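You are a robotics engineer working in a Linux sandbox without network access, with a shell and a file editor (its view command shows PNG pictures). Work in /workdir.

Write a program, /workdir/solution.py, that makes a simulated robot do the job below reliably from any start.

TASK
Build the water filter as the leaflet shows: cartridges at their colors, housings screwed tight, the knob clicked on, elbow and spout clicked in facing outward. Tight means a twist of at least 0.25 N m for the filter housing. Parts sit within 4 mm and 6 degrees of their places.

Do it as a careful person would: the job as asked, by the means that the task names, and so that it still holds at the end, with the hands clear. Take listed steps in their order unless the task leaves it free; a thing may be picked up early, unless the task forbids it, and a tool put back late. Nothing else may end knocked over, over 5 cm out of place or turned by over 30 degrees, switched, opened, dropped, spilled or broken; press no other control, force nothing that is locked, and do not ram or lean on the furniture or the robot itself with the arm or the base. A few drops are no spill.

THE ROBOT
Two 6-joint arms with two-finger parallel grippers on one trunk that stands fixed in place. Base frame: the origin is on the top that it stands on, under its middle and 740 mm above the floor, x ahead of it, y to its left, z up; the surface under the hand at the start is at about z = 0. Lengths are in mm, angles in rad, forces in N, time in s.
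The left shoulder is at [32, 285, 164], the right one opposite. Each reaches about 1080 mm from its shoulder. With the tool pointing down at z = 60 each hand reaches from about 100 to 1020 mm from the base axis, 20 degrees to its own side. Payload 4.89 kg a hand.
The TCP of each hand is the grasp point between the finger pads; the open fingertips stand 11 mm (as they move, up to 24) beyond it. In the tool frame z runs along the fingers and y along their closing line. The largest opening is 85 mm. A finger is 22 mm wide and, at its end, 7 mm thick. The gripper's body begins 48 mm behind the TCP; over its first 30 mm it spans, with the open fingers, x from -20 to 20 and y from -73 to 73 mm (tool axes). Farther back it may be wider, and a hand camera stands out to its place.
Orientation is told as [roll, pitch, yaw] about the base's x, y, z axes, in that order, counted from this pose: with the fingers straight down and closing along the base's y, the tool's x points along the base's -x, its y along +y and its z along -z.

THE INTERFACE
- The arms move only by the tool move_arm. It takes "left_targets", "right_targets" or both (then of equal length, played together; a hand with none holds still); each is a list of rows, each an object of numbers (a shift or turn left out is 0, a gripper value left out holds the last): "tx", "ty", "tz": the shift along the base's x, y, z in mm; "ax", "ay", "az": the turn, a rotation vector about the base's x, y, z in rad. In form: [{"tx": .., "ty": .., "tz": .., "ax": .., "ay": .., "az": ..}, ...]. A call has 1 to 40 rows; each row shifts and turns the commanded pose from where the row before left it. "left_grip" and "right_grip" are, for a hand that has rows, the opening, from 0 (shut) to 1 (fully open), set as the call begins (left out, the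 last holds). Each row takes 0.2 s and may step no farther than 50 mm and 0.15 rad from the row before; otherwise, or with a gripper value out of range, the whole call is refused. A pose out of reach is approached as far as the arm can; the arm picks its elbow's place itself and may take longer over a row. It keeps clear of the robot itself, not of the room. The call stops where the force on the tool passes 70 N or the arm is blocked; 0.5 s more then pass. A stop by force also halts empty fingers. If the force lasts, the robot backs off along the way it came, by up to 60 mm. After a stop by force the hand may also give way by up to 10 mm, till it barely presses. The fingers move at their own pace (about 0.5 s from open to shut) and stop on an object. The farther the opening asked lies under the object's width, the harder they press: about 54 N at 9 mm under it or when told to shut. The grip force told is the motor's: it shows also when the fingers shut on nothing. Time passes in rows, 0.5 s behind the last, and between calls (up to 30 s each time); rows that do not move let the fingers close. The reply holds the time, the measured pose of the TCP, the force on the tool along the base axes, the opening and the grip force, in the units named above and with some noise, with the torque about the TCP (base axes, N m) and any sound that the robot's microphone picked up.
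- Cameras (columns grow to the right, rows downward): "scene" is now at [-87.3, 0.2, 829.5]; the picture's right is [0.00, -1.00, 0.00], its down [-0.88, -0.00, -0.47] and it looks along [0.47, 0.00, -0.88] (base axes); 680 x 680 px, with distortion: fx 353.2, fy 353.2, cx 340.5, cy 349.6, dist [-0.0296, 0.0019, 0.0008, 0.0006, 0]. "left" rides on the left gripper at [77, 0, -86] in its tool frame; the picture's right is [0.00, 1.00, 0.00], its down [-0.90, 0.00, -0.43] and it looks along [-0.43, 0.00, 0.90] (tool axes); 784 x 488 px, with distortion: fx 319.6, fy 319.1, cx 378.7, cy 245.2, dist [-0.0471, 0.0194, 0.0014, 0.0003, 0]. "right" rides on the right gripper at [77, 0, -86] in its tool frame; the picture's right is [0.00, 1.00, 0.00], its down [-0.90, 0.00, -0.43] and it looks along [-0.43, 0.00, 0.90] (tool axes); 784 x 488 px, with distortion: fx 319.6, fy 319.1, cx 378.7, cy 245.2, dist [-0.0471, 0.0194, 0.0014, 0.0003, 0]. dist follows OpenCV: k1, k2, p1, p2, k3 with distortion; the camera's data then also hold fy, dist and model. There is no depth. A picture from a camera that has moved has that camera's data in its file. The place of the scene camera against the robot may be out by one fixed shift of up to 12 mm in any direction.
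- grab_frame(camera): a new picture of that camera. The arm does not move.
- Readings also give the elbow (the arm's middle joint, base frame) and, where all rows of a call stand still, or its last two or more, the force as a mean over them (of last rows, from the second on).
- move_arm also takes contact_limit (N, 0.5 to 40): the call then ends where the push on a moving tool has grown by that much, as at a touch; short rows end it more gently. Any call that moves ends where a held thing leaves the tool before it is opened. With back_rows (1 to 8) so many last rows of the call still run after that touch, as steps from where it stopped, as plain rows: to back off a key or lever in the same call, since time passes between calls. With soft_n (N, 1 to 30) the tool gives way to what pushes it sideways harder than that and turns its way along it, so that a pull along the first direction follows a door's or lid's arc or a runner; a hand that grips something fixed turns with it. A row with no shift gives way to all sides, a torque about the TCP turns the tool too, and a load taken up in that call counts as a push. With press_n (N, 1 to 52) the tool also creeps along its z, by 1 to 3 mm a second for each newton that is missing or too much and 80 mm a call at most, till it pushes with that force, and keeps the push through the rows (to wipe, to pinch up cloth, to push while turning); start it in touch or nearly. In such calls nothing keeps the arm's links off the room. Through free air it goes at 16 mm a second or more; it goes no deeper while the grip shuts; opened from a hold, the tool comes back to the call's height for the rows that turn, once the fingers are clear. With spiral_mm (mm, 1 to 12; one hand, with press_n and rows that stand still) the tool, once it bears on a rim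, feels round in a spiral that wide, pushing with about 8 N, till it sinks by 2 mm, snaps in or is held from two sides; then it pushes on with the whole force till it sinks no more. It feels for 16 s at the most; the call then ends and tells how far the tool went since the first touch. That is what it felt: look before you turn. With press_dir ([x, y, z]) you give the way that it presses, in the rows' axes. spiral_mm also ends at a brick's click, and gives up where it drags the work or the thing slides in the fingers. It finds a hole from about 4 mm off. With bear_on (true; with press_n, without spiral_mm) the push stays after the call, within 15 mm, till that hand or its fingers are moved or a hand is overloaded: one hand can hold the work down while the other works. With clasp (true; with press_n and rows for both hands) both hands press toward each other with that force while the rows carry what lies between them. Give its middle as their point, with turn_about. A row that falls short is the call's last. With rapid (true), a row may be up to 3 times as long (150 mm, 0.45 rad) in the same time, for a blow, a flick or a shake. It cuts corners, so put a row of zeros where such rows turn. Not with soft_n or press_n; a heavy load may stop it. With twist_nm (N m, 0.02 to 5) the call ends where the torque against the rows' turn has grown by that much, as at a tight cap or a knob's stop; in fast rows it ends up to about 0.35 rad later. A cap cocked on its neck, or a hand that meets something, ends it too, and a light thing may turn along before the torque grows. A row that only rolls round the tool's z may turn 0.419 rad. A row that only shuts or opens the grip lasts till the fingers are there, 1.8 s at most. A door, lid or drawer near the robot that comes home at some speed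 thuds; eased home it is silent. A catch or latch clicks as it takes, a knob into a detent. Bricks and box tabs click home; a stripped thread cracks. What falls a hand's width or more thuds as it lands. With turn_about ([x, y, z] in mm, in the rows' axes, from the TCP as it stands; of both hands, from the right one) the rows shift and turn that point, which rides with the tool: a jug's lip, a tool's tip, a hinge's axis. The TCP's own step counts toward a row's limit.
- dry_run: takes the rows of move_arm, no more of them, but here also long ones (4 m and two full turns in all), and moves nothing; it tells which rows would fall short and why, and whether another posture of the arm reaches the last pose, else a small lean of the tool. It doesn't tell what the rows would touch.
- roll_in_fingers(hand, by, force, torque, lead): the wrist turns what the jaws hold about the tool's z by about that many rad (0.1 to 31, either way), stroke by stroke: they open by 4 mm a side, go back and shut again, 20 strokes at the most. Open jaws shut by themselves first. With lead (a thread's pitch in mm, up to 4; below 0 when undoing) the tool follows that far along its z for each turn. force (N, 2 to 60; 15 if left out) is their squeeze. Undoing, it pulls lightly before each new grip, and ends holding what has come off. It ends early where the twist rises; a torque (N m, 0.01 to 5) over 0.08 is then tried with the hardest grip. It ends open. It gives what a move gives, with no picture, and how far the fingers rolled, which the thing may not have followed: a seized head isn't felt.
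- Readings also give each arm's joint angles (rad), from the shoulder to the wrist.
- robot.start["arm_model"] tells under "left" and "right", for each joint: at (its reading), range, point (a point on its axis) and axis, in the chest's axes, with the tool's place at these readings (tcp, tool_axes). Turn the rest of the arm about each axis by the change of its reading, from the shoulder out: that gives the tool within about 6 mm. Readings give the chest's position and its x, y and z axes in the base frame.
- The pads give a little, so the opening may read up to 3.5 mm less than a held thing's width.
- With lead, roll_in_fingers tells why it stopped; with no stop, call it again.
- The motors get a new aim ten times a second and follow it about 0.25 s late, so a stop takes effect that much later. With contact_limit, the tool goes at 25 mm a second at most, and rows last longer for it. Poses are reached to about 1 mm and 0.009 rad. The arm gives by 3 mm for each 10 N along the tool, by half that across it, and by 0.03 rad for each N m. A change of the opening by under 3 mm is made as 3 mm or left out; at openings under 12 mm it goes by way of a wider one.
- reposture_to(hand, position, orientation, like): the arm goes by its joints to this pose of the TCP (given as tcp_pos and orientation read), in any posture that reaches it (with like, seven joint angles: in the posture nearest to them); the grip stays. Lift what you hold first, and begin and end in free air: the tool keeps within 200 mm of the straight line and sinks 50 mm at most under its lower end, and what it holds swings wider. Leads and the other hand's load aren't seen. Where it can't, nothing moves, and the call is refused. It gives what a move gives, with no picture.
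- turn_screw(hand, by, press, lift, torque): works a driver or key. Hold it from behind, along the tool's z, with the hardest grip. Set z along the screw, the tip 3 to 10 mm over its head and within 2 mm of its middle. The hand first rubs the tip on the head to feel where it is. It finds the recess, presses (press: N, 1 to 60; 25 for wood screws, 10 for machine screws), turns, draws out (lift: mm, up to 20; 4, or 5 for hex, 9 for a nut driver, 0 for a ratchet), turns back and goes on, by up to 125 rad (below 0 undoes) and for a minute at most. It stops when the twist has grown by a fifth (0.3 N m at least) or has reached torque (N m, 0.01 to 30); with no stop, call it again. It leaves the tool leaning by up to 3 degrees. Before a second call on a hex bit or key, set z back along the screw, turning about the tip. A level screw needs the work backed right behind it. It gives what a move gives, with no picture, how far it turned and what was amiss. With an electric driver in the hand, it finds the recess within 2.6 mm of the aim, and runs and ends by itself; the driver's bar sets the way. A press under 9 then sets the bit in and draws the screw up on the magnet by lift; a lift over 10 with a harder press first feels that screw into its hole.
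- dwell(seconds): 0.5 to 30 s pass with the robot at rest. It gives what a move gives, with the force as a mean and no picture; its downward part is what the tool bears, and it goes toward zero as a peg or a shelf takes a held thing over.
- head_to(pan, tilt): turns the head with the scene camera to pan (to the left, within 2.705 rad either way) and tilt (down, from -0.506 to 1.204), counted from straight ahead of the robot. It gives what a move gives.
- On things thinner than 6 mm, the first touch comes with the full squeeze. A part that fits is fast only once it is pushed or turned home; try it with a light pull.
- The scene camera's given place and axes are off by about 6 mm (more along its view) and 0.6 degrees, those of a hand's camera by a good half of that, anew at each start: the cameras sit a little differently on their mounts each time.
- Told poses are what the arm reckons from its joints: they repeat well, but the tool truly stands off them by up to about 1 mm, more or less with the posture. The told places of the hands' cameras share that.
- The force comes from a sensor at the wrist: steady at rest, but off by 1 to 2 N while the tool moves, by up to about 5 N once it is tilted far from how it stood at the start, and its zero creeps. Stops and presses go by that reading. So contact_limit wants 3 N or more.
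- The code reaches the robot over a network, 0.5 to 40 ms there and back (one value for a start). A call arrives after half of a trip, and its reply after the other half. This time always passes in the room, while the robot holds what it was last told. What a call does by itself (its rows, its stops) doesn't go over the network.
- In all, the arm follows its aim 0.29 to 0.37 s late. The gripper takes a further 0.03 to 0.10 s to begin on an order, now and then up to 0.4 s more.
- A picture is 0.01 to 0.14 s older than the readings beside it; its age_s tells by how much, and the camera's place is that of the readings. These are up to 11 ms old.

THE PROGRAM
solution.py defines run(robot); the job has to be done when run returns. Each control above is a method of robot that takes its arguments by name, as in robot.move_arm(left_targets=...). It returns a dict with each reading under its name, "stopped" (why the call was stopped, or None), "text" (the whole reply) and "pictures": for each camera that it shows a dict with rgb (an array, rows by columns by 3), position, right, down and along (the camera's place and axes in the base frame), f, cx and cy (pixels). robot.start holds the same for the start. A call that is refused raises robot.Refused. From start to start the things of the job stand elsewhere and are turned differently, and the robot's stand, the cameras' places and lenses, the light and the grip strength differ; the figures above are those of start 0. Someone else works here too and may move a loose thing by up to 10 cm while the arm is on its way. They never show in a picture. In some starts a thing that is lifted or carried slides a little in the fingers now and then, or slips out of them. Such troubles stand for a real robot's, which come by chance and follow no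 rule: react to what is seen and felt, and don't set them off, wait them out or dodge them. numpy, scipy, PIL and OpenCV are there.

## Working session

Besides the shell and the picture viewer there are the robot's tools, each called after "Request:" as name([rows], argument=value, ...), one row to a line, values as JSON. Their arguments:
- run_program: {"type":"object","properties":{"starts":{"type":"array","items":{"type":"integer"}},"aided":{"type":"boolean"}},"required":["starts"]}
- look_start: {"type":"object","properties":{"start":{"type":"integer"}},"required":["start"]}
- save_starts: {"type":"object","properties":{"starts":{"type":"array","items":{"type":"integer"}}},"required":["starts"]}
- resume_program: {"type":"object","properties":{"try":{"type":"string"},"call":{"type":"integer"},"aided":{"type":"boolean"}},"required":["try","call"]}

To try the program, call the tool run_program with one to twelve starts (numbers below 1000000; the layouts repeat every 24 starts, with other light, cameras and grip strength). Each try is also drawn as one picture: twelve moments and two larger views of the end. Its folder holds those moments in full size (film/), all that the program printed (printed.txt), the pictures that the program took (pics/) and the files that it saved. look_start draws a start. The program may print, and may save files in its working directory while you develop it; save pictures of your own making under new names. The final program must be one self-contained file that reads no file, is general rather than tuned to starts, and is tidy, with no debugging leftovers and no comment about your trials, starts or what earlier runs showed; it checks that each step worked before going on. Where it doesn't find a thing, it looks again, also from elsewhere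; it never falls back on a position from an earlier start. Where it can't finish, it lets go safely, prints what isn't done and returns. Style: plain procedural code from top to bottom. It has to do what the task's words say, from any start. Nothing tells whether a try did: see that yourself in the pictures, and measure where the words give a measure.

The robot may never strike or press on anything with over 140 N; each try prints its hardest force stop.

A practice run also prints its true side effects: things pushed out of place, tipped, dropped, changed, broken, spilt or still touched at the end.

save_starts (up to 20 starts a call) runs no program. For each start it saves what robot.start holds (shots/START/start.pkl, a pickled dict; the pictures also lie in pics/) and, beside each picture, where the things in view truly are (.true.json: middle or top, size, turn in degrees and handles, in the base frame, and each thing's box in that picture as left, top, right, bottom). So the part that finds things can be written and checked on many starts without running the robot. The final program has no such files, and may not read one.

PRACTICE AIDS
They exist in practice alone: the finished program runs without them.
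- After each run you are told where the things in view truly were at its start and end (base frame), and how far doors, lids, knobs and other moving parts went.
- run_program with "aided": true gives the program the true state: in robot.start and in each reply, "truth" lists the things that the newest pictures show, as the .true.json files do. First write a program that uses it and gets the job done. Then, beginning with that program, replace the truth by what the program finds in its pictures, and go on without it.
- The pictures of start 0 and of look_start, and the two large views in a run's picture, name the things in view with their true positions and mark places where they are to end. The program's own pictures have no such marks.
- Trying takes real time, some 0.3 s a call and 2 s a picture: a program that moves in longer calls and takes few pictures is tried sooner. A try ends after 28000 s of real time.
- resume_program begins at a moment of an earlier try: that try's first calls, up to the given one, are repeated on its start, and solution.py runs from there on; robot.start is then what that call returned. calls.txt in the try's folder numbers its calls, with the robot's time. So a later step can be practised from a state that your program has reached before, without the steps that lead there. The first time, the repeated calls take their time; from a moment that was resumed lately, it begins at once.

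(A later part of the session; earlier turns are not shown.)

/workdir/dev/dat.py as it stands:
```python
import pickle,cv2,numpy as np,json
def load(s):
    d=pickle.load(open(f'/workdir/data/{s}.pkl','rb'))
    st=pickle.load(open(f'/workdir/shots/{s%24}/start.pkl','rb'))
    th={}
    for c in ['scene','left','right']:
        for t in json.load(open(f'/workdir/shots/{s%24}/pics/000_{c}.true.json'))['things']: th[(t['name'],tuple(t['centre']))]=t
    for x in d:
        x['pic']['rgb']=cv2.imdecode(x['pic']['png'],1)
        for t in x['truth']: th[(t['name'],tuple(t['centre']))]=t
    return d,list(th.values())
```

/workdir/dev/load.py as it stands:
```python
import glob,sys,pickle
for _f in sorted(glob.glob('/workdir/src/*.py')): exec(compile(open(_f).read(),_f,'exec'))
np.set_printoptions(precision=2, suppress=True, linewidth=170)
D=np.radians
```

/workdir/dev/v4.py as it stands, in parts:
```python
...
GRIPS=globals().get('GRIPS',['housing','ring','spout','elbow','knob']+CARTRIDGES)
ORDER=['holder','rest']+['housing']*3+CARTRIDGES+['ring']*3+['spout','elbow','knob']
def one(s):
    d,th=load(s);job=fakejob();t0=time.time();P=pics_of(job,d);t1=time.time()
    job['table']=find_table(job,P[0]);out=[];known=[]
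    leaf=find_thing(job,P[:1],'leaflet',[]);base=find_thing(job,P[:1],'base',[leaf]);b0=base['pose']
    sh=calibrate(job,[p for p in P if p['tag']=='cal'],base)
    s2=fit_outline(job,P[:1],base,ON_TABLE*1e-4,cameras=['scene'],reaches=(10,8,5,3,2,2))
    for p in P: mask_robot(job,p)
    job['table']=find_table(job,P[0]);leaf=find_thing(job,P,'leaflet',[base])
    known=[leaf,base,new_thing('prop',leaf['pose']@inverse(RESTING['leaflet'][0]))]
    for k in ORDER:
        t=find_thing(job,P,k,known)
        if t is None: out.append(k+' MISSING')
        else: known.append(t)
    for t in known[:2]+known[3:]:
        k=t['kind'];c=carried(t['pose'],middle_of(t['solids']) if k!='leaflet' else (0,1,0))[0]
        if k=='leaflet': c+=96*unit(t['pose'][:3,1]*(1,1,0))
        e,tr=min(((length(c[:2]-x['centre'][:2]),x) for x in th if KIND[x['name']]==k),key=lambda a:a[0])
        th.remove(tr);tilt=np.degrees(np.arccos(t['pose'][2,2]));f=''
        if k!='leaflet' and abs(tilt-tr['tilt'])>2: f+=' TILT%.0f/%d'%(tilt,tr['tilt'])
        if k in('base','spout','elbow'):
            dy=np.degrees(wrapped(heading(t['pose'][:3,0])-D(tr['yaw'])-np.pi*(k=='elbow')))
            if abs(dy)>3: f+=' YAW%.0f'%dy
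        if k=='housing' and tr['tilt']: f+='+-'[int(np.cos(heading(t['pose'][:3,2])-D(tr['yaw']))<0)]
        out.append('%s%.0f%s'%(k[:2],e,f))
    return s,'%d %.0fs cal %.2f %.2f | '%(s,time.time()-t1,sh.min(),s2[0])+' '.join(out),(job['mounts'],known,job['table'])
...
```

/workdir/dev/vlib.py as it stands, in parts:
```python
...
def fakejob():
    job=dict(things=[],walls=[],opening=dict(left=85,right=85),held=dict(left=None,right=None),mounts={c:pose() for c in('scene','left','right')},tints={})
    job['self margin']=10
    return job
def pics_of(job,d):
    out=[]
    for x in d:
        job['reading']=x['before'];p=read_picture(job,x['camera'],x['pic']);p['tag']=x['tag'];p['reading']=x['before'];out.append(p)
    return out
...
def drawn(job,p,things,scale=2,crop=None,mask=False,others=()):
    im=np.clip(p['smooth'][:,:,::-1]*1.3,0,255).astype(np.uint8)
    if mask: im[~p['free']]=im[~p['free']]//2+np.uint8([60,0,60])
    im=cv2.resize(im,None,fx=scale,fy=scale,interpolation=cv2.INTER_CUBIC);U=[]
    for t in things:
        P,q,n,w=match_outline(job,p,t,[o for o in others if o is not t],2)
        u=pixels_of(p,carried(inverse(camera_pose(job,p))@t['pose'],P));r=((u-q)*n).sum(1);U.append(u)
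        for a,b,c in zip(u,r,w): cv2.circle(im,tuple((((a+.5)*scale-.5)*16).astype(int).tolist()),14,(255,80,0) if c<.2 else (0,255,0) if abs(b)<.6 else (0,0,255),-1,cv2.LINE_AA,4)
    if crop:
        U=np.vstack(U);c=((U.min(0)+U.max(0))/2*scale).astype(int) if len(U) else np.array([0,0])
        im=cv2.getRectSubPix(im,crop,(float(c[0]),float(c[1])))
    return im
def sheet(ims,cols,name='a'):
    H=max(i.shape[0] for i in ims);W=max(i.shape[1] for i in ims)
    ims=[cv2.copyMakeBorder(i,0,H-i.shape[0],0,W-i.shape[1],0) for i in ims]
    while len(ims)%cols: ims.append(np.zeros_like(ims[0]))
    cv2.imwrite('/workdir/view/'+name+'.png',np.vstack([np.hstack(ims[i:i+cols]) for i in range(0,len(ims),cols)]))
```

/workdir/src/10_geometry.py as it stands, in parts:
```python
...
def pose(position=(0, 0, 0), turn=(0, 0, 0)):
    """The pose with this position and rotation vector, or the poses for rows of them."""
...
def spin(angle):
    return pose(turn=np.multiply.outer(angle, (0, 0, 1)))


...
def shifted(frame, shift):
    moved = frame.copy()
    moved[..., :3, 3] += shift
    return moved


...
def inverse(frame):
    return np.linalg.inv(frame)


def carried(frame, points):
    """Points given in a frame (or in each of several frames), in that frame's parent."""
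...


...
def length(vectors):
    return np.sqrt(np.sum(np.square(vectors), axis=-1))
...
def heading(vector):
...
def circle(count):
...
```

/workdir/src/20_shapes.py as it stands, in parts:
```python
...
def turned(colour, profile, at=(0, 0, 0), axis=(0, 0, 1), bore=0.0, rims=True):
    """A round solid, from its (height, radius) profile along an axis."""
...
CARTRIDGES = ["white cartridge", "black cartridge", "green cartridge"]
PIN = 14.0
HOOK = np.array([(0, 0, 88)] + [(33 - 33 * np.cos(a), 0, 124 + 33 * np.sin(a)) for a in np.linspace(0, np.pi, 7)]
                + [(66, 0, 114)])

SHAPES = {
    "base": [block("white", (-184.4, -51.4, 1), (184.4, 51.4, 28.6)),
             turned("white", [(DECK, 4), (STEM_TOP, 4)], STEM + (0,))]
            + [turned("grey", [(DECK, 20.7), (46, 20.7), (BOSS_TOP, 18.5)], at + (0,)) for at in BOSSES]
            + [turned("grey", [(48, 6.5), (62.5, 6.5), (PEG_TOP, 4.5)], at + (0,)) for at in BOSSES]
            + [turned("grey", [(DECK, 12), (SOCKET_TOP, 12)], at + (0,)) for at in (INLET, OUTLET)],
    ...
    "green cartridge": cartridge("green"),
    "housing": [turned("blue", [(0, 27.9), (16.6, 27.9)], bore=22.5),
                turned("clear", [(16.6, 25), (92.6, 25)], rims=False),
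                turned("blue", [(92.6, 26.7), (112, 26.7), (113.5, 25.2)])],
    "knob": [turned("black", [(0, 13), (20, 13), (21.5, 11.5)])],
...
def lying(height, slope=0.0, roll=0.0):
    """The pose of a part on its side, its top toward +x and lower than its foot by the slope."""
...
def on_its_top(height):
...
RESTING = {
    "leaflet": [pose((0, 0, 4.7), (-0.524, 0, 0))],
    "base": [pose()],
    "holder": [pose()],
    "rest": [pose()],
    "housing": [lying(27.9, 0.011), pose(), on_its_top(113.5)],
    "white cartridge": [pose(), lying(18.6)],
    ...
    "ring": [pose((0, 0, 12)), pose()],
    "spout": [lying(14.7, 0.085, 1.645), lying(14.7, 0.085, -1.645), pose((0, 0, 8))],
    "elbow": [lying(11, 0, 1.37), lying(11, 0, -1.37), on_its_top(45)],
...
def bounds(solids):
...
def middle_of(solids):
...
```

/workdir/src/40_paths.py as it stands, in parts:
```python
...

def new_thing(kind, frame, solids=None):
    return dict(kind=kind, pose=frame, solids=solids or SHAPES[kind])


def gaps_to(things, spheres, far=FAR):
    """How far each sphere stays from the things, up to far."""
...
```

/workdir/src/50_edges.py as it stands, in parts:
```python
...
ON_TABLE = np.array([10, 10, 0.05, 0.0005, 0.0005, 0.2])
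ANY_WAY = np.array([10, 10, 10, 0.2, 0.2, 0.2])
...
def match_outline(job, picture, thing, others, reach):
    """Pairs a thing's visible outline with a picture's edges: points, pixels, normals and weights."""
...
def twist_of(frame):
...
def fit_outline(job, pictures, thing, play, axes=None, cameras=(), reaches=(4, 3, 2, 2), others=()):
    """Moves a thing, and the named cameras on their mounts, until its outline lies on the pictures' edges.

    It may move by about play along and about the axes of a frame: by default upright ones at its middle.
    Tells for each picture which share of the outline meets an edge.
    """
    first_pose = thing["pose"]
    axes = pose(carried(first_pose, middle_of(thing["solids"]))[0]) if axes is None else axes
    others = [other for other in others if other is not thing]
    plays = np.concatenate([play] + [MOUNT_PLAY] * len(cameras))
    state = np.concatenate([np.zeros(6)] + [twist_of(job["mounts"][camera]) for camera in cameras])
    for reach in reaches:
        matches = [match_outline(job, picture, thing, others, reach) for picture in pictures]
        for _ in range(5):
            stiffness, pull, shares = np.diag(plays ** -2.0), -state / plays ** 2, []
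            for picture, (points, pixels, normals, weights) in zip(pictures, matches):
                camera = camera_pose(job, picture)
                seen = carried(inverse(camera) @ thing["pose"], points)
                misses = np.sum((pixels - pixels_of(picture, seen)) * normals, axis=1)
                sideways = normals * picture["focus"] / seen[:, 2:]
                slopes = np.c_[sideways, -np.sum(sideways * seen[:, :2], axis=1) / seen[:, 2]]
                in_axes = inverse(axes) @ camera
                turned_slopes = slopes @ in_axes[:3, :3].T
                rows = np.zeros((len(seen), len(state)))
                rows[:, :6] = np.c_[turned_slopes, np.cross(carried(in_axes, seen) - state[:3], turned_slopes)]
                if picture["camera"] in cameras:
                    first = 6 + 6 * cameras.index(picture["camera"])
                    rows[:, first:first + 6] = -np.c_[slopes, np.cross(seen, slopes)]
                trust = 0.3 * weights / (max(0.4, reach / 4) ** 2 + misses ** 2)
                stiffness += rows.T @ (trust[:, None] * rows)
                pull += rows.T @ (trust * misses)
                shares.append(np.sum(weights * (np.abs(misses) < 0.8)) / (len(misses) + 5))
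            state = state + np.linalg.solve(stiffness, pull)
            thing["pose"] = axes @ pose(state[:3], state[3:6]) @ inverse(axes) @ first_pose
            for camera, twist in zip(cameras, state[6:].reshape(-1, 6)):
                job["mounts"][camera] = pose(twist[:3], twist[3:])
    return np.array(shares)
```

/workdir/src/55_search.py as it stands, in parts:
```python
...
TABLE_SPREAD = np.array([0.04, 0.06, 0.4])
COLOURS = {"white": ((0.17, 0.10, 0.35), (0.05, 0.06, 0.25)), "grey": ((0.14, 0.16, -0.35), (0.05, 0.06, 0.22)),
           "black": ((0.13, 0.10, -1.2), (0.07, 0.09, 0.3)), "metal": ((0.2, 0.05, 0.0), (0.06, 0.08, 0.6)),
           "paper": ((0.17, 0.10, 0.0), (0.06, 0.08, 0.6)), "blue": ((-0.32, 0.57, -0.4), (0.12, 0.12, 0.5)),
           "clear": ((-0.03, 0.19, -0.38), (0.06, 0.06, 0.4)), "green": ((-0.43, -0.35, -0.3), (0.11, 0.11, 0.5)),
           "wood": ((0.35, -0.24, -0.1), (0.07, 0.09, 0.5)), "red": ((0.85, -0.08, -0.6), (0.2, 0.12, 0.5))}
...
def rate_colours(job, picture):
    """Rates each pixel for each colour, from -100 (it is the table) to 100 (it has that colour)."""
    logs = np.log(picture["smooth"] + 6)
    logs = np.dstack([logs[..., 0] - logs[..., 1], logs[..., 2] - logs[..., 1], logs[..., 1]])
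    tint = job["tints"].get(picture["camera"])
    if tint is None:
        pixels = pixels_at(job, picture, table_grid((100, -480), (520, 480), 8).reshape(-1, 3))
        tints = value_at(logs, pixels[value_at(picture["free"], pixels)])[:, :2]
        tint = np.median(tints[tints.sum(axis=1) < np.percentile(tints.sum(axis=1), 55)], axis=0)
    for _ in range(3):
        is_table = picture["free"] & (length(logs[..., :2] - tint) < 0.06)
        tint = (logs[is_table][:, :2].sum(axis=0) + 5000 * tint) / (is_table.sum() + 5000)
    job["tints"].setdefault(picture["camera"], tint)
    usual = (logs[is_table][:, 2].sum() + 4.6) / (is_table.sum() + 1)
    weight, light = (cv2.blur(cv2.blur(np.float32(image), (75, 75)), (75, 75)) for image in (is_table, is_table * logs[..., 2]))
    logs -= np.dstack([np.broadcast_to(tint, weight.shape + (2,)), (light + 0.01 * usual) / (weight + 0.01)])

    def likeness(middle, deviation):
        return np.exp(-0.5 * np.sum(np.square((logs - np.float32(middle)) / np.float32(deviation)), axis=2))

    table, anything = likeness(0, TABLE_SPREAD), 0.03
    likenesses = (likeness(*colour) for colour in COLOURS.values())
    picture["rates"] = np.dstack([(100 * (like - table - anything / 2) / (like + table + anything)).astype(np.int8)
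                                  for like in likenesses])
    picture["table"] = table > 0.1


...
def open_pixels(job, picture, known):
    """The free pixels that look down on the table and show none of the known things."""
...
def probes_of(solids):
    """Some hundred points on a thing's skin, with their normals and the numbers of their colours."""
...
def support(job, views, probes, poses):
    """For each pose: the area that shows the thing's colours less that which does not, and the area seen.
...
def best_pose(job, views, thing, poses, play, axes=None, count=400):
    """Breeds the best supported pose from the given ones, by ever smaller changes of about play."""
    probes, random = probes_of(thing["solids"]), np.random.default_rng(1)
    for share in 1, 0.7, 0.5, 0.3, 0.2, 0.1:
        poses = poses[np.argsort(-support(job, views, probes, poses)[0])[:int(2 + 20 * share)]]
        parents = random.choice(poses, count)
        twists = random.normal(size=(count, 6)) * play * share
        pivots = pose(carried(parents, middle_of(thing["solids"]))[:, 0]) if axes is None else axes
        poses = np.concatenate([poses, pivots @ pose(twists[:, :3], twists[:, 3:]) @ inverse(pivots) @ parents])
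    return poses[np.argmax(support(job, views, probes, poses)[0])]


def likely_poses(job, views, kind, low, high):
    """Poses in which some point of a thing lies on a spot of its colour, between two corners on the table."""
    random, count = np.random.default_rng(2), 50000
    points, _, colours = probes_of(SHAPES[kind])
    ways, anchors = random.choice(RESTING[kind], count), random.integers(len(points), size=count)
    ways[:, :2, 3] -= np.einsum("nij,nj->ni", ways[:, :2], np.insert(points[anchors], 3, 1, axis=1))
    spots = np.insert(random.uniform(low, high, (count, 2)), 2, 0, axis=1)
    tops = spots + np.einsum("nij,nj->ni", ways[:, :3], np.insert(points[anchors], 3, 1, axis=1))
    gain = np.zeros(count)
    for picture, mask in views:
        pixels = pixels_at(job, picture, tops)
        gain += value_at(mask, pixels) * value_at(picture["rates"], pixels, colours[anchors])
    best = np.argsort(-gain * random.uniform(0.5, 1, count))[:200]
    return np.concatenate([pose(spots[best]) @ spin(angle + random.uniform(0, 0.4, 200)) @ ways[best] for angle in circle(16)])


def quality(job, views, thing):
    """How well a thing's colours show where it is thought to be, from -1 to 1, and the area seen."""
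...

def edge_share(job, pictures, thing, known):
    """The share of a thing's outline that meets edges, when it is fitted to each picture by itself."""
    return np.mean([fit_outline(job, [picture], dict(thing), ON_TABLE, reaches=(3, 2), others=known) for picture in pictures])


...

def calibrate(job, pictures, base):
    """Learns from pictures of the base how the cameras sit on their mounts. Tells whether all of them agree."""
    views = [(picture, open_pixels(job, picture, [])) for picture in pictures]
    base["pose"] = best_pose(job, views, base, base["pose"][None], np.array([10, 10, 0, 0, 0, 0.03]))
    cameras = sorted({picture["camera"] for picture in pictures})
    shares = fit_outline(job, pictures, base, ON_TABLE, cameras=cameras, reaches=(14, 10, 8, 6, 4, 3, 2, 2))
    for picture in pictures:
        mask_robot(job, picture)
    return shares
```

View /workdir/view/a.png

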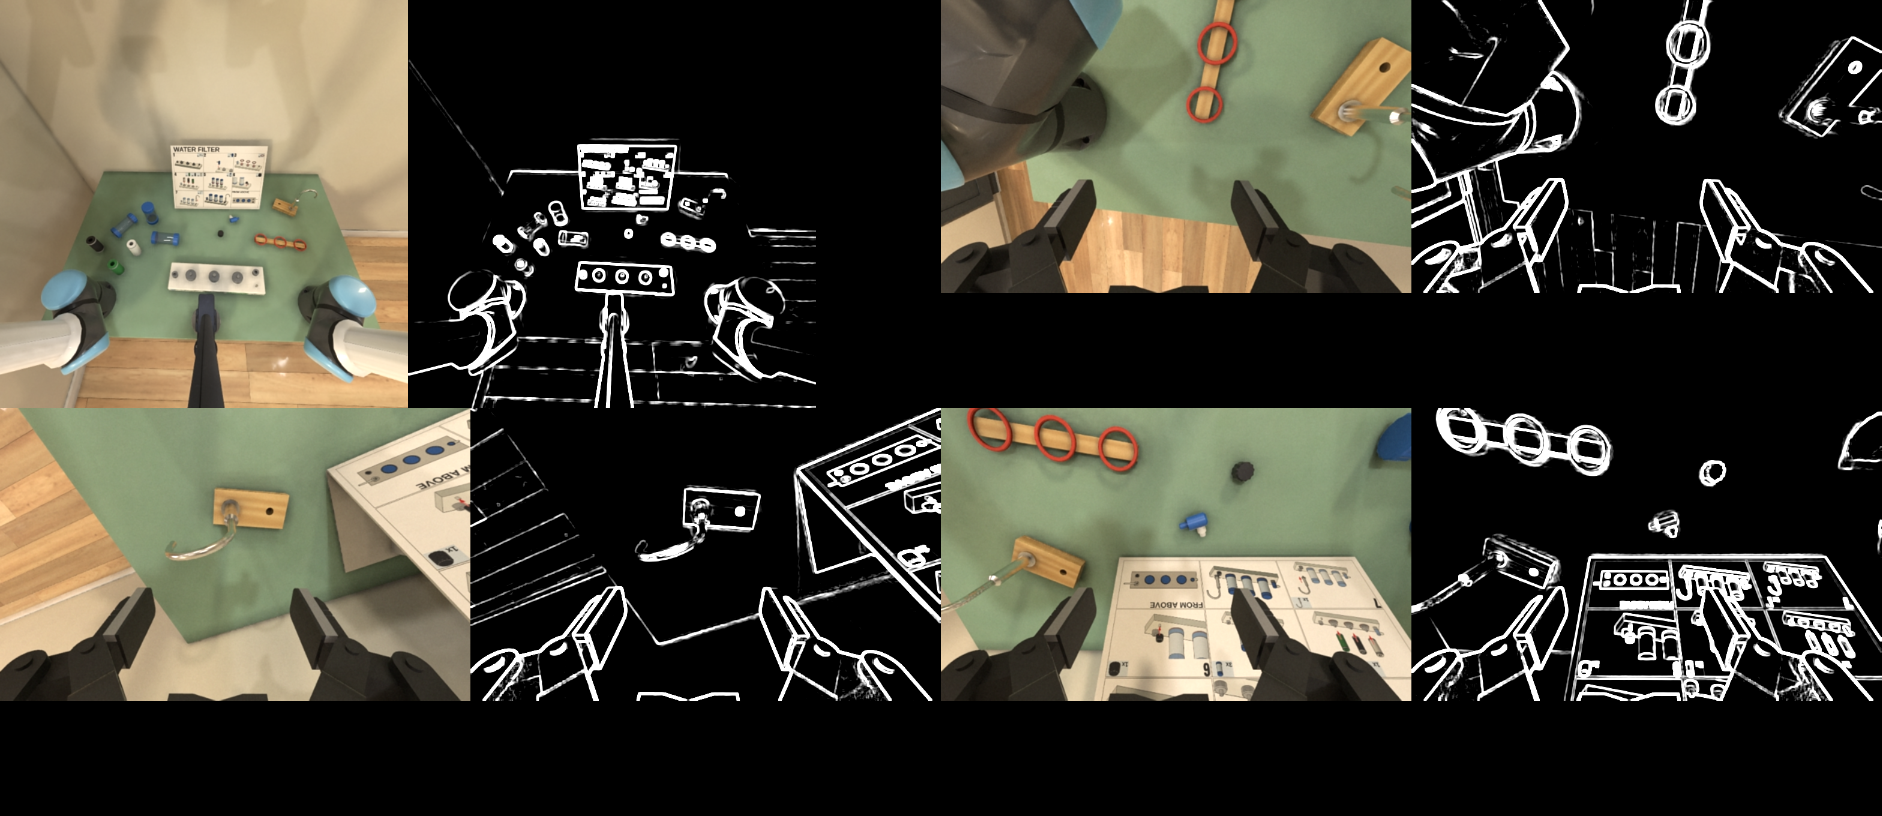

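```bash
cd /workdir && python3 - <<'E'
p='src/55_search.py';s=open(p).read()
s=s.replace('''    table, anything = likeness(0, TABLE_SPREAD), 0.03
    likenesses = (likeness(*colour) for colour in COLOURS.values())
    picture["rates"] = np.dstack([(100 * (like - table - anything / 2) / (like + table + anything)).astype(np.int8)
                                  for like in likenesses])
    picture["table"] = table > 0.1
''','''    # Metal mirrors the table, but unevenly.
    table, anything = likeness(0, TABLE_SPREAD), 0.03
    uneven = np.sqrt(np.abs(cv2.blur(logs[..., 2] ** 2, (5, 5)) - cv2.blur(logs[..., 2], (5, 5)) ** 2))
    glint = np.clip((uneven - 2 * np.median(uneven[::4, ::4]) - 0.02) / 0.06, 0, 1) * (logs[..., 2] > -0.3)
    rates = []
    for name, colour in COLOURS.items():
        like = likeness(*colour) + (2 * glint * table if name == "metal" else 0)
        rates.append((100 * (like - table - anything / 2) / (like + table + anything)).astype(np.int8))
    picture["rates"], picture["table"] = np.dstack(rates), table > 0.1
''')
a=s.index('def edge_share(');b=s.index('def calibrate(')
s=s[:a]+'''def best_by_edges(job, pictures, choices, known):
    """Of things in different poses, the one whose outline meets the edges best, fitted to each picture by itself."""
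    def gain(thing):
        met, count = np.sum([fit_outline(job, [picture], dict(thing), ON_TABLE, reaches=(3, 2), others=known)
                             for picture in pictures], axis=(0, 2))
        return met - 0.3 * count

    return max(choices, key=gain) if len(choices) > 1 else choices[0]


def turned_round(thing):
    pivot = pose(carried(thing["pose"], middle_of(thing["solids"]))[0])
    return dict(thing, pose=pivot @ spin(np.pi) @ inverse(pivot) @ thing["pose"])


def ways_to_rest(job, views, thing, known, play):
    """The thing in each way that it could rest about where it is, and clear of the known things."""
    body = middle_of([max(thing["solids"], key=lambda solid: np.prod(solid["high"] - solid["low"]))])
    spot = pose(carried(thing["pose"], body)[0] * (1, 1, 0))
    starts = [spot @ spin(circle(36)) @ shifted(way, carried(way, body)[0] * (-1, -1, 0)) for way in RESTING[thing["kind"]]]
    choices = [dict(thing, pose=best_pose(job, views, thing, poses, play, count=150)) for poses in starts]
    if thing["kind"] in ("base", "housing"):
        choices += [turned_round(choice) for choice in choices]
    points = probes_of(thing["solids"])[0]
    return [choice for choice in choices
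            if gaps_to(known, np.insert(carried(choice["pose"], points), 3, 0, axis=1)).min() > -8] or choices


def find_thing(job, pictures, thing, known):
    """Searches the table for a thing like this, beside the known ones. None if there is none."""
    views = [(picture, open_pixels(job, picture, known)) for picture in pictures]
    probes = probes_of(thing["solids"])
    play = np.array([0.08, 0.08, 0, 0, 0, 0]) * length(np.subtract(*bounds(thing["solids"]))) + (0, 0, 0, 0, 0, 0.15)
    thing = dict(thing, pose=best_pose(job, views, thing, likely_poses(job, views, thing, *job["table"]), play))
    choices = ways_to_rest(job, views, thing, known, play / 2)
    for holder in (other for other in known if (thing["kind"], other["kind"]) == ("spout", "holder")):
        poses = np.concatenate([holder["pose"] @ pose(hole) @ spin(circle(72)) for hole in HOLES])
        choices.append(dict(thing, pose=best_pose(job, views, thing, poses, play / 10, count=100)))
    gains = support(job, views, probes, np.array([choice["pose"] for choice in choices]))[0]
    if gains.max() <= 0:
        return None

    # Colours tell the ways of resting apart only roughly, so edges decide. A part may also lean on something.
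    views = sorted(views, key=lambda view: -quality(job, [view], choices[np.argmax(gains)])[1])[:6]
    pictures = [picture for picture, _ in views]
    thing = best_by_edges(job, pictures[:4], [choices[i] for i in np.flatnonzero(gains > 0.75 * gains.max())], known)
    if thing["kind"] in GRIPS and len(pictures) > 2:
        leaning = best_pose(job, views, thing, thing["pose"][None], np.array([5, 5, 6, 0.12, 0.12, 0.05]))
        upright_gain, leaning_gain = support(job, views, probes, np.array([thing["pose"], leaning]))[0]
        if leaning_gain > 1.25 * upright_gain and carried(leaning, probes[0])[:, 2].min() > -4:
            thing.update(pose=leaning, leans=True)
    fit_outline(job, pictures, thing, ANY_WAY if thing["leans"] else ON_TABLE, reaches=(5, 3, 2), others=known)
    best_views = sorted(views, key=lambda view: -np.prod(quality(job, [view], thing)))[:3]
    return thing if quality(job, best_views, thing)[0] > 0.1 else None


'''+s[b:]
s=s.replace('''def likely_poses(job, views, kind, low, high):''','''def likely_poses(job, views, thing, low, high):''').replace("probes_of(SHAPES[kind])",'probes_of(thing["solids"])').replace("random.choice(RESTING[kind], count)",'random.choice(RESTING[thing["kind"]], count)')
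s=s.replace('''    shares = fit_outline(job, pictures, base, ON_TABLE, cameras''','''    met, count = fit_outline(job, pictures, base, ON_TABLE, cameras''').replace("    return shares\n","    return met / (count + 5)\n")
open(p,'w').write(s)
p='src/50_edges.py';s=open(p).read()
s=s.replace("    Tells for each picture which share of the outline meets an edge.","    Tells for each picture how many points of the outline meet an edge, and how many are in view.")
s=s.replace("stiffness, pull, shares =","stiffness, pull, tallies =").replace("shares.append(np.sum(weights * (np.abs(misses) < 0.8)) / (len(misses) + 5))","tallies.append((np.sum(weights * (np.abs(misses) < 0.8)), len(misses)))").replace("return np.array(shares)","return np.array(tallies).T")
open(p,'w').write(s)
p='src/20_shapes.py';s=open(p).read()
s=s.replace(''', lying(14.7, 0.085, -1.645), pose((0, 0, 8))],''',''', lying(14.7, 0.085, -1.645)],''')
s=s.replace('''PIN = 14.0
''','''PIN = 14.0
# Where the spout's foot stands in its holder.
HOLES = [(-28.5, 0.0, 8.0), (28.5, 0.0, 8.0)]
''')
open(p,'w').write(s)
p='src/40_paths.py';s=open(p).read()
s=s.replace('''def new_thing(kind, frame, solids=None):
    return dict(kind=kind, pose=frame, solids=solids or SHAPES[kind])''','''def new_thing(kind, frame=np.eye(4), solids=None):
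    """A thing; once it is on the base, its seat is its pose there."""
    return dict(kind=kind, pose=frame, solids=solids or SHAPES[kind], leans=False, seat=None)''')
open(p,'w').write(s)
p='dev/v4.py';s=open(p).read()
s=s.replace("'leaflet',[]","new_thing('leaflet'),[]").replace("P[:1],'base'","P[:1],new_thing('base')").replace("P,'leaflet',","P,new_thing('leaflet'),").replace("(job,P,k,known)","(job,P,new_thing(k),known)").replace("s2[0])","s2[0,0]/s2[1,0])")
s=s.replace("CARTRIDGES+['ring']*3+['spout','elbow','knob']","CARTRIDGES[::-1]+['ring']*3+['elbow','knob','spout']")
s=s.replace("f+='+-'[int(np.cos(heading(t['pose'][:3,2])-D(tr['yaw']))<0)]","f+=['',' FLIP'][int(np.cos(heading(t['pose'][:3,2])-D(tr['yaw']))<0)]").replace("        out.append('%s%.0f%s'%(k[:2],e,f))","        if t['leans']: f+=' LEANS'\n        if e>2.5 or f: out.append('%s%.0f%s'%(k[:3],e,f))")
open(p,'w').write(s)
E
sed -i 's/^    for t in things:/    for t in things:/' dev/vlib.py; OMP_NUM_THREADS=1 python3 dev/v4.py
```

```text
0 35s cal 0.66 0.72 | hou3 FLIP
1 36s cal 0.56 0.65 | res3 hou4 FLIP
2 35s cal 0.56 0.72 | 
3 34s cal 0.64 0.76 | res3 hou0 FLIP
4 36s cal 0.62 0.74 | res5 hou1 LEANS
5 35s cal 0.63 0.65 | hou4 FLIP rin5
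6 37s cal 0.56 0.75 | res6 hou2 FLIP hou3 FLIP hou1 FLIP
7 36s cal 0.58 0.76 | 
8 36s cal 0.64 0.68 | 
9 36s cal 0.22 0.64 | res4 gre5 rin3 rin4 rin5
10 36s cal 0.57 0.69 | 
11 37s cal 0.57 0.71 | 
12 35s cal 0.65 0.71 | lea3 hol3 res5 hou3 bla4 whi3 rin3 rin5 rin5 kno3
13 36s cal 0.63 0.73 | gre3 LEANS spo27 YAW10
14 36s cal 0.52 0.75 | 
15 35s cal 0.61 0.73 | res7
16 34s cal 0.62 0.75 | 
17 34s cal 0.59 0.74 | res3 hou3 FLIP
18 35s cal 0.68 0.66 | res5
19 35s cal 0.67 0.70 | res4 rin3
20 36s cal 0.59 0.58 | res7
21 36s cal 0.54 0.75 | res6 gre3 rin3
22 37s cal 0.59 0.76 | lea3 hol3 res3 hou4 rin3 elb3 kno3 spo4
23 37s cal 0.51 0.68 | 
```

```bash
cd /workdir && python3 - <<'E'
p='src/55_search.py';s=open(p).read()
a=s.index('def best_by_edges(');b=s.index('def turned_round(')
s=s[:a]+'''def best_by_edges(job, pictures, choices, known):
    """Fits things in different poses to the edges, and gives the one whose outline meets them best."""
    gains = []
    for thing in choices:
        fit_outline(job, pictures, thing, ANY_WAY if thing["leans"] else ON_TABLE, reaches=(6, 4, 2), others=known)
        met, count = np.sum([fit_outline(job, [picture], dict(thing), ON_TABLE, reaches=(3, 2), others=known)
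                             for picture in pictures], axis=(0, 2))
        gains.append(met - (0.38 if thing["leans"] else 0.3) * count)
    return choices[np.argmax(gains)]


'''+s[b:]
a=s.index('    gains = support(job, views, probes, np.array([choice["pose"]');b=s.index('    best_views = sorted')
s=s[:a]+'''    gains = support(job, views, probes, np.array([choice["pose"] for choice in choices]))[0]
    if gains.max() <= 0:
        return None
    views = sorted(views, key=lambda view: -quality(job, [view], choices[np.argmax(gains)])[1])[:5]
    choices = [choices[i] for i in np.flatnonzero(gains > 0.7 * gains.max())]

    # A part may also lean on something. Colours tell the ways of resting apart only roughly, so edges decide.
    for choice in choices[:2] if thing["kind"] in GRIPS and len(pictures) > 2 else []:
        leaning = best_pose(job, views, thing, choice["pose"][None], np.array([6, 6, 6, 0.15, 0.15, 0.08]))
        resting_gain, leaning_gain = support(job, views, probes, np.array([choice["pose"], leaning]))[0]
        if leaning_gain > 1.25 * resting_gain and carried(leaning, probes[0])[:, 2].min() > -6:
            choices.append(dict(thing, pose=leaning, leans=True))
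    thing = best_by_edges(job, [picture for picture, _ in views], choices, known)
'''+s[b:]
s=s.replace('''    return [choice for choice in choices
            if gaps_to(known, np.insert(carried(choice["pose"], points), 3, 0, axis=1)).min() > -8] or choices
''','''    return choices
''').replace('''    points = probes_of(thing["solids"])[0]
    return choices''','''    return choices''').replace("def ways_to_rest(job, views, thing, known, play)","def ways_to_rest(job, views, thing, play)").replace("ways_to_rest(job, views, thing, known, play / 2)","ways_to_rest(job, views, thing, play / 2)").replace(" about where it is, and clear of the known things."," about where it is.")
open(p,'w').write(s)
E
OMP_NUM_THREADS=1 python3 dev/v4.py
```

```text
0 39s cal 0.66 0.72 | 
1 39s cal 0.56 0.65 | hou4 FLIP
2 39s cal 0.56 0.71 | 
3 39s cal 0.64 0.76 | hou0 FLIP
4 39s cal 0.62 0.74 | 
5 38s cal 0.63 0.65 | lea9 res3 hou4 FLIP rin4
6 37s cal 0.55 0.74 | res5 hou2 FLIP hou3 FLIP
7 37s cal 0.58 0.76 | res4
8 37s cal 0.64 0.68 | 
9 37s cal 0.22 0.64 | res4 gre3 rin3 rin4 rin5
10 38s cal 0.57 0.69 | 
11 38s cal 0.57 0.71 | 
12 38s cal 0.65 0.71 | lea3 res5 gre3 bla4 rin3 rin5 rin5 elb3 kno3
13 37s cal 0.63 0.73 | spo3
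14 35s cal 0.52 0.75 | 
15 35s cal 0.61 0.73 | res7
16 35s cal 0.62 0.75 | 
17 35s cal 0.59 0.74 | 
18 34s cal 0.68 0.66 | res4
19 35s cal 0.67 0.70 | rin3
20 35s cal 0.59 0.58 | res7
21 35s cal 0.54 0.75 | res4 gre3 rin3
22 35s cal 0.58 0.76 | lea10 res3 hou4 rin3 elb3 kno3 spo3
23 35s cal 0.51 0.68 | lea3 res5
```

```bash
cd /workdir && cat > dev/v13.py <<'E'
exec(open('/workdir/dev/vlib.py').read())
R=pickle.load(open('/workdir/data/found.pkl','rb'))
ims=[]
for s,n in (1,1),(5,1),(6,1),(6,2):
    d,th=load(s);job=fakejob();job['mounts']=R[s][0];job['table']=R[s][2];P=pics_of(job,d);K=R[s][1]
    for t in K:
        if t['kind']!='housing' or abs(t['pose'][2,2])>.5: continue
        c=carried(t['pose'],middle_of(t['solids']))[0]
        tr=min(th,key=lambda x:length(c[:2]-x['centre'][:2]))
        if np.cos(heading(t['pose'][:3,2])-D(tr['yaw']))>0: continue
        O=[x for x in K if x is not t]
        V=[(p,open_pixels(job,p,O)) for p in P]
        V=sorted(V,key=lambda v:-quality(job,[v],t)[1])[:5]
        for u in dict(t),turned_round(t):
            fit_outline(job,[v[0] for v in V],u,ON_TABLE,reaches=(6,4,2),others=O)
            print(s,support(job,V,probes_of(u['solids']),u['pose'][None])[0],np.array([fit_outline(job,[v[0]],dict(u),ON_TABLE,reaches=(3,2),others=O)[:,0] for v in V]).round().tolist())
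            for v in V[:3]:
                w=dict(u);fit_outline(job,[v[0]],w,ON_TABLE,reaches=(3,2),others=O);ims.append(drawn(job,v[0],[w],2,(300,300),others=O))
sheet(ims[:24],6)
E
OMP_NUM_THREADS=1 python3 dev/v13.py
```

```text
1 [16987.64] [[80.0, 229.0], [51.0, 158.0], [60.0, 152.0], [36.0, 117.0], [67.0, 169.0]]
1 [17262.92] [[142.0, 247.0], [111.0, 211.0], [117.0, 202.0], [92.0, 167.0], [138.0, 213.0]]
5 [15632.02] [[74.0, 250.0], [35.0, 175.0], [41.0, 129.0], [54.0, 139.0], [44.0, 146.0]]
5 [14508.93] [[177.0, 304.0], [100.0, 228.0], [97.0, 165.0], [121.0, 185.0], [113.0, 182.0]]
6 [18349.04] [[60.0, 177.0], [77.0, 269.0], [67.0, 176.0], [42.0, 111.0], [60.0, 149.0]]
6 [18326.46] [[110.0, 223.0], [100.0, 213.0], [149.0, 234.0], [89.0, 158.0], [117.0, 186.0]]
6 [14324.78] [[134.0, 304.0], [45.0, 130.0], [58.0, 94.0], [38.0, 71.0], [35.0, 73.0]]
6 [13541.46] [[90.0, 235.0], [42.0, 108.0], [46.0, 84.0], [25.0, 65.0], [35.0, 64.0]]
6 [18349.04] [[60.0, 177.0], [77.0, 269.0], [67.0, 176.0], [42.0, 111.0], [60.0, 149.0]]
6 [18326.46] [[110.0, 223.0], [100.0, 213.0], [149.0, 234.0], [89.0, 158.0], [117.0, 186.0]]
6 [14324.78] [[134.0, 304.0], [45.0, 130.0], [58.0, 94.0], [38.0, 71.0], [35.0, 73.0]]
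6 [13541.46] [[90.0, 235.0], [42.0, 108.0], [46.0, 84.0], [25.0, 65.0], [35.0, 64.0]]
```

View /workdir/view/a.png

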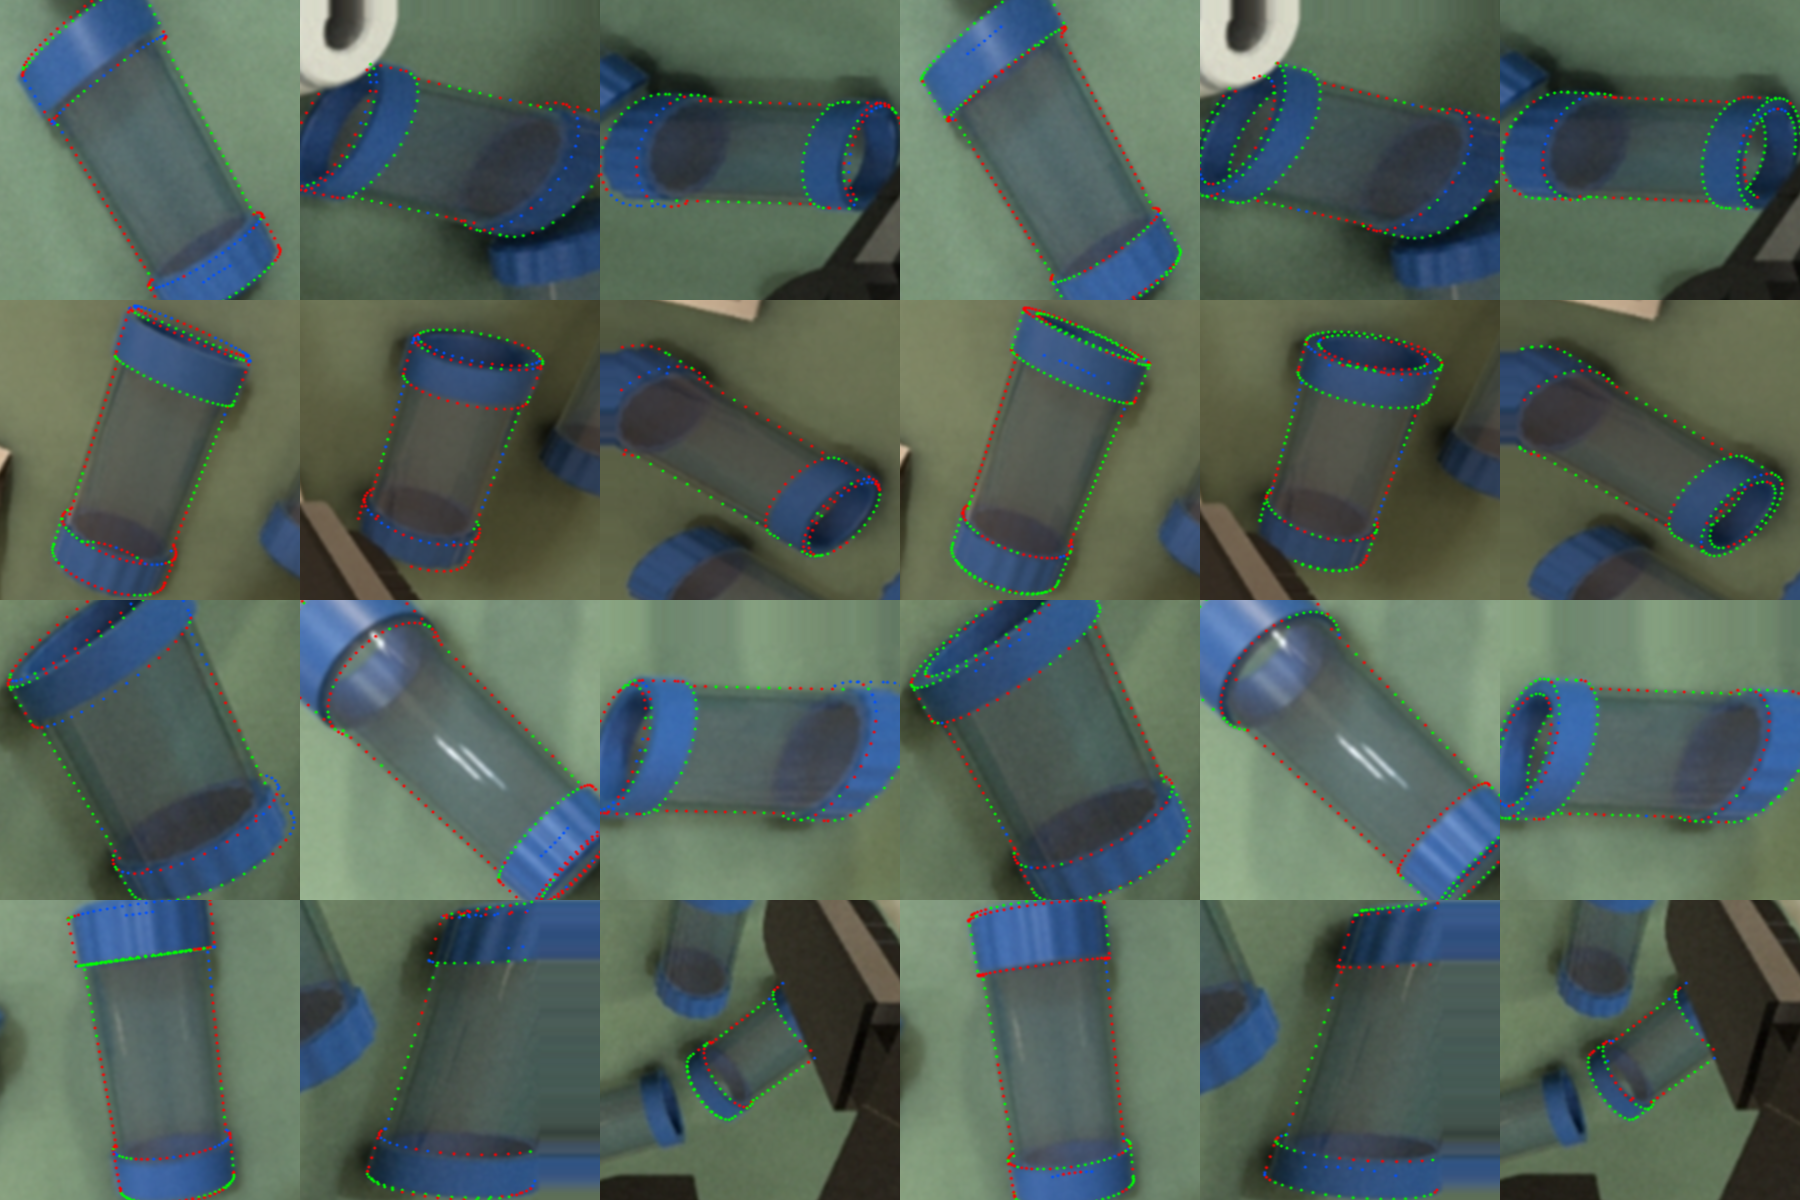

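```bash
cd /workdir && cat > dev/v14.py <<'E'
exec(open('/workdir/dev/vlib.py').read())
R=pickle.load(open('/workdir/data/found.pkl','rb'))
C=[]
for s in (0,2,4,7,8,10,11,14,16):
    d,th=load(s);job=fakejob();job['mounts']=R[s][0];job['table']=R[s][2];P=pics_of(job,d);K=R[s][1]
    for t in K:
        if t['kind']!='housing': continue
        O=[x for x in K if x is not t and length(x['pose'][:3,3]-t['pose'][:3,3])<200]
        p=max(P[1:],key=lambda p:len(match_outline(job,p,t,O,2)[0]));p={k:v for k,v in p.items() if k not in('rates','table')}
        u=dict(t);fit_outline(job,[p],u,ON_TABLE,others=O);C.append((job,p,u,O))
def shape(x):
    return [turned("blue", [(0, x[0]), (x[1], x[0])], bore=x[2]),turned("clear", [(x[1], x[3]), (x[4], x[3])], rims=False),turned("blue", [(x[4], x[5]), (x[6]-x[7], x[5]), (x[6], x[5]-x[7])])]
def score(x):
    S=shape(x);T=np.sum([fit_outline(job,[p],dict(u,solids=S),ON_TABLE*[1,1,10,1,1,1],reaches=(2,2),others=O)[:,0] for job,p,u,O in C],0);return T[0]/T[1]
x=np.array([27.9,16.6,22.5,25,92.6,26.7,113.5,1.5]);b=score(x);print(b)
for step in 1,.5,.25:
    for i in range(8):
        for sg in 1,-1:
            while True:
                y=x.copy();y[i]+=sg*step
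                if y[7]<.2: break
                c=score(y)
                if c>b: x,b=y,c
                else: break
    print(x,b,flush=True)
E
OMP_NUM_THREADS=1 python3 dev/v14.py
```

```text
0.4883953385610136
[ 27.9  15.6  22.5  26.   93.6  26.7 113.5   1.5] 0.5670605162225324
[ 27.9  16.1  22.   26.   94.1  26.7 113.5   1.5] 0.5738959693645286
[ 27.65  16.1   22.75  25.75  94.1   26.45 113.75   1.5 ] 0.5886028487507889
```

```bash
cd /workdir && python3 - <<'E'
p='src/20_shapes.py';s=open(p).read()
s=s.replace('''[(0, 27.9), (16.6, 27.9)], bore=22.5)''','''[(0, 27.8), (16, 27.8)], bore=22.6)''').replace("[(16.6, 25), (92.6, 25)]","[(16, 25.8), (94, 25.8)]").replace("[(92.6, 26.7), (112, 26.7), (113.5, 25.2)]","[(94, 26.6), (112.3, 26.6), (113.8, 25.1)]").replace("on_its_top(113.5)","on_its_top(113.8)")
open(p,'w').write(s)
p='src/55_search.py';s=open(p).read()
s=s.replace('''    choices = [dict(thing, pose=best_pose(job, views, thing, poses, play, count=150)) for poses in starts]
    if thing["kind"] in ("base", "housing"):
        choices += [turned_round(choice) for choice in choices]
    return choices
''','''    return [dict(thing, pose=best_pose(job, views, thing, poses, play, count=150)) for poses in starts]
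''')
s=s.replace('''    thing = best_by_edges(job, [picture for picture, _ in views], choices, known)
''','''    pictures = [picture for picture, _ in views]
    thing = best_by_edges(job, pictures, choices, known)
    if thing["kind"] in ("base", "housing"):
        thing = best_by_edges(job, pictures, [thing, turned_round(thing)], known)
''')
open(p,'w').write(s)
E
OMP_NUM_THREADS=1 python3 dev/v4.py
```

```text
0 36s cal 0.66 0.72 | 
1 36s cal 0.56 0.65 | res3
2 36s cal 0.56 0.71 | 
3 36s cal 0.64 0.76 | 
4 35s cal 0.62 0.74 | 
5 35s cal 0.63 0.65 | lea9 res3 rin4
6 36s cal 0.56 0.75 | res5
7 36s cal 0.58 0.76 | res4
8 38s cal 0.64 0.68 | 
9 36s cal 0.22 0.64 | res4 hou3 gre4 rin3 rin4 rin4
10 35s cal 0.57 0.69 | 
11 35s cal 0.58 0.71 | res7
12 34s cal 0.65 0.71 | lea3 res5 bla4 rin3 rin5 rin5 elb3 kno3
13 34s cal 0.63 0.73 | spo3
14 38s cal 0.52 0.76 | res3
15 37s cal 0.61 0.73 | res7
16 39s cal 0.62 0.75 | 
17 39s cal 0.60 0.74 | 
18 39s cal 0.68 0.66 | res4
19 39s cal 0.67 0.70 | rin3
20 39s cal 0.59 0.58 | res7
21 40s cal 0.54 0.75 | res4 gre3 rin3
22 39s cal 0.58 0.76 | lea3 hou4 rin3 elb3 kno3 spo3
23 37s cal 0.51 0.68 | lea3
```

```bash
cd /workdir && cat > dev/v15.py <<'E'
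exec(open('/workdir/dev/vlib.py').read())
R=pickle.load(open('/workdir/data/found.pkl','rb'))
for s in range(24):
    print(s,*[(twist_of(R[s][0][c])*[1,1,1,1e3,1e3,1e3]).round(1) for c in('left','right')])
ims=[]
for s in 9,12:
    d,th=load(s);job=fakejob();job['mounts']=R[s][0];P=pics_of(job,d);b=R[s][1][1]
    for p in P:
        if p['tag']=='cal': ims.append(cv2.resize(drawn(job,p,[b],1),None,fx=.6,fy=.6,interpolation=cv2.INTER_AREA))
sheet(ims,4)
E
OMP_NUM_THREADS=1 python3 dev/v15.py
```

```text
0 [ 0.2 -2.  -6.1 -7.7  2.9  4.8] [-0.3  1.9 -4.9  0.9 -3.7 -4.4]
1 [-0.1 -0.4 -3.2 -6.3  5.1 -0.7] [ 2.9 -1.5 -1.7 -3.6  1.2 -9.1]
2 [-2.5  1.3  0.5  6.2  0.8  7.4] [-0.1  1.2  2.1 -5.1 -1.1  1.4]
3 [ 2.  -0.2  2.  -1.6  0.4  3.1] [-2.9  0.3 -3.2  0.7 -2.6 -5.8]
4 [ 1.6 -2.3 -9.3 -1.4 -0.6  8. ] [  2.4  -5.3 -10.4  -0.6  -4.4   2.2]
5 [ 0.1  1.  -0.1 -2.2 -4.5 -2. ] [-0.5  1.5  5.8 -3.9  0.7 -0.7]
6 [-0.3 -4.  -0.7  0.4  4.5  1.1] [-0.1  0.9 -2.9 -7.6  3.2  0. ]
7 [ 1.9  0.6 -7.8 -2.3  1.4  2.2] [ 1.9 -1.6 -2.7 -0.1  6.4  6.7]
8 [ 0.4  1.9  3.5 -6.   4.6 -5.1] [ 0.7 -1.   5.8 -3.8  2.2  5. ]
9 [ 3.9  1.   1.4  1.8 -5.4  2.5] [ 4.   1.7  0.3 -2.8 -0.3 11.9]
10 [-0.3 -0.1 -2.2 -5.5  3.3 -3.8] [ 0.9 -0.4  5.6 -1.8  2.   4.7]
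11 [-0.4  0.8 -0.6  3.8  5.3  4.7] [-2.5 -4.4 -3.4 -5.  -1.6 -0.2]
12 [-0.9  3.4 -0.9 -8.1 -2.1  5.9] [-1.9 -1.6  4.   1.7  0.7  3.4]
13 [ 1.7 -2.1  5.7 -4.7 -5.2  0.7] [ 2.3 -1.2 -3.9  1.2 -0.6 -0.8]
14 [ 1.1  3.4 -2.9 -3.2  0.4  0.7] [-1.1  0.9  3.5 -4.   1.6  1.7]
15 [ 1.7  4.3  1.5 -1.1 -1.7  5.6] [ 1.1  0.  -1.1 -4.6 -2.2 -7. ]
16 [-4.6 -6.1 -5.5 -3.8  4.7 -1.5] [ 4.6  0.7 -2.5  5.8 -1.9  5.3]
17 [-3.3  3.1 -0.2  1.  -2.7  1.9] [-3.3 -3.9  4.1 -0.1  2.4  1.1]
18 [ 1.3 -3.7  2.2  6.   2.1 -1.7] [ 4.6  0.   2.4 -0.4 -3.8 -3.9]
19 [-1.8  0.3  1.9 -3.7  3.   0.1] [-0.3 -1.5  0.9 -2.6  4.6  5.2]
20 [-1.8  5.2 -6.1 -2.5 -3.9  4.2] [ 2.3  2.3  0.1 -7.2  2.1 -1. ]
21 [-0.8  1.5 -5.4  0.1  2.1  5.7] [-2.7  1.   3.9 -0.4  0.2  9.4]
22 [ 0.2  0.6 -7.5  0.4  3.  -7.3] [ 2.5  2.9 -5.   2.  -2.1 -8.5]
23 [-3.3  3.8 -2.5  0.1  3.2  0.2] [-2.   3.9  3.7 -5.6  0.2 -6. ]
```

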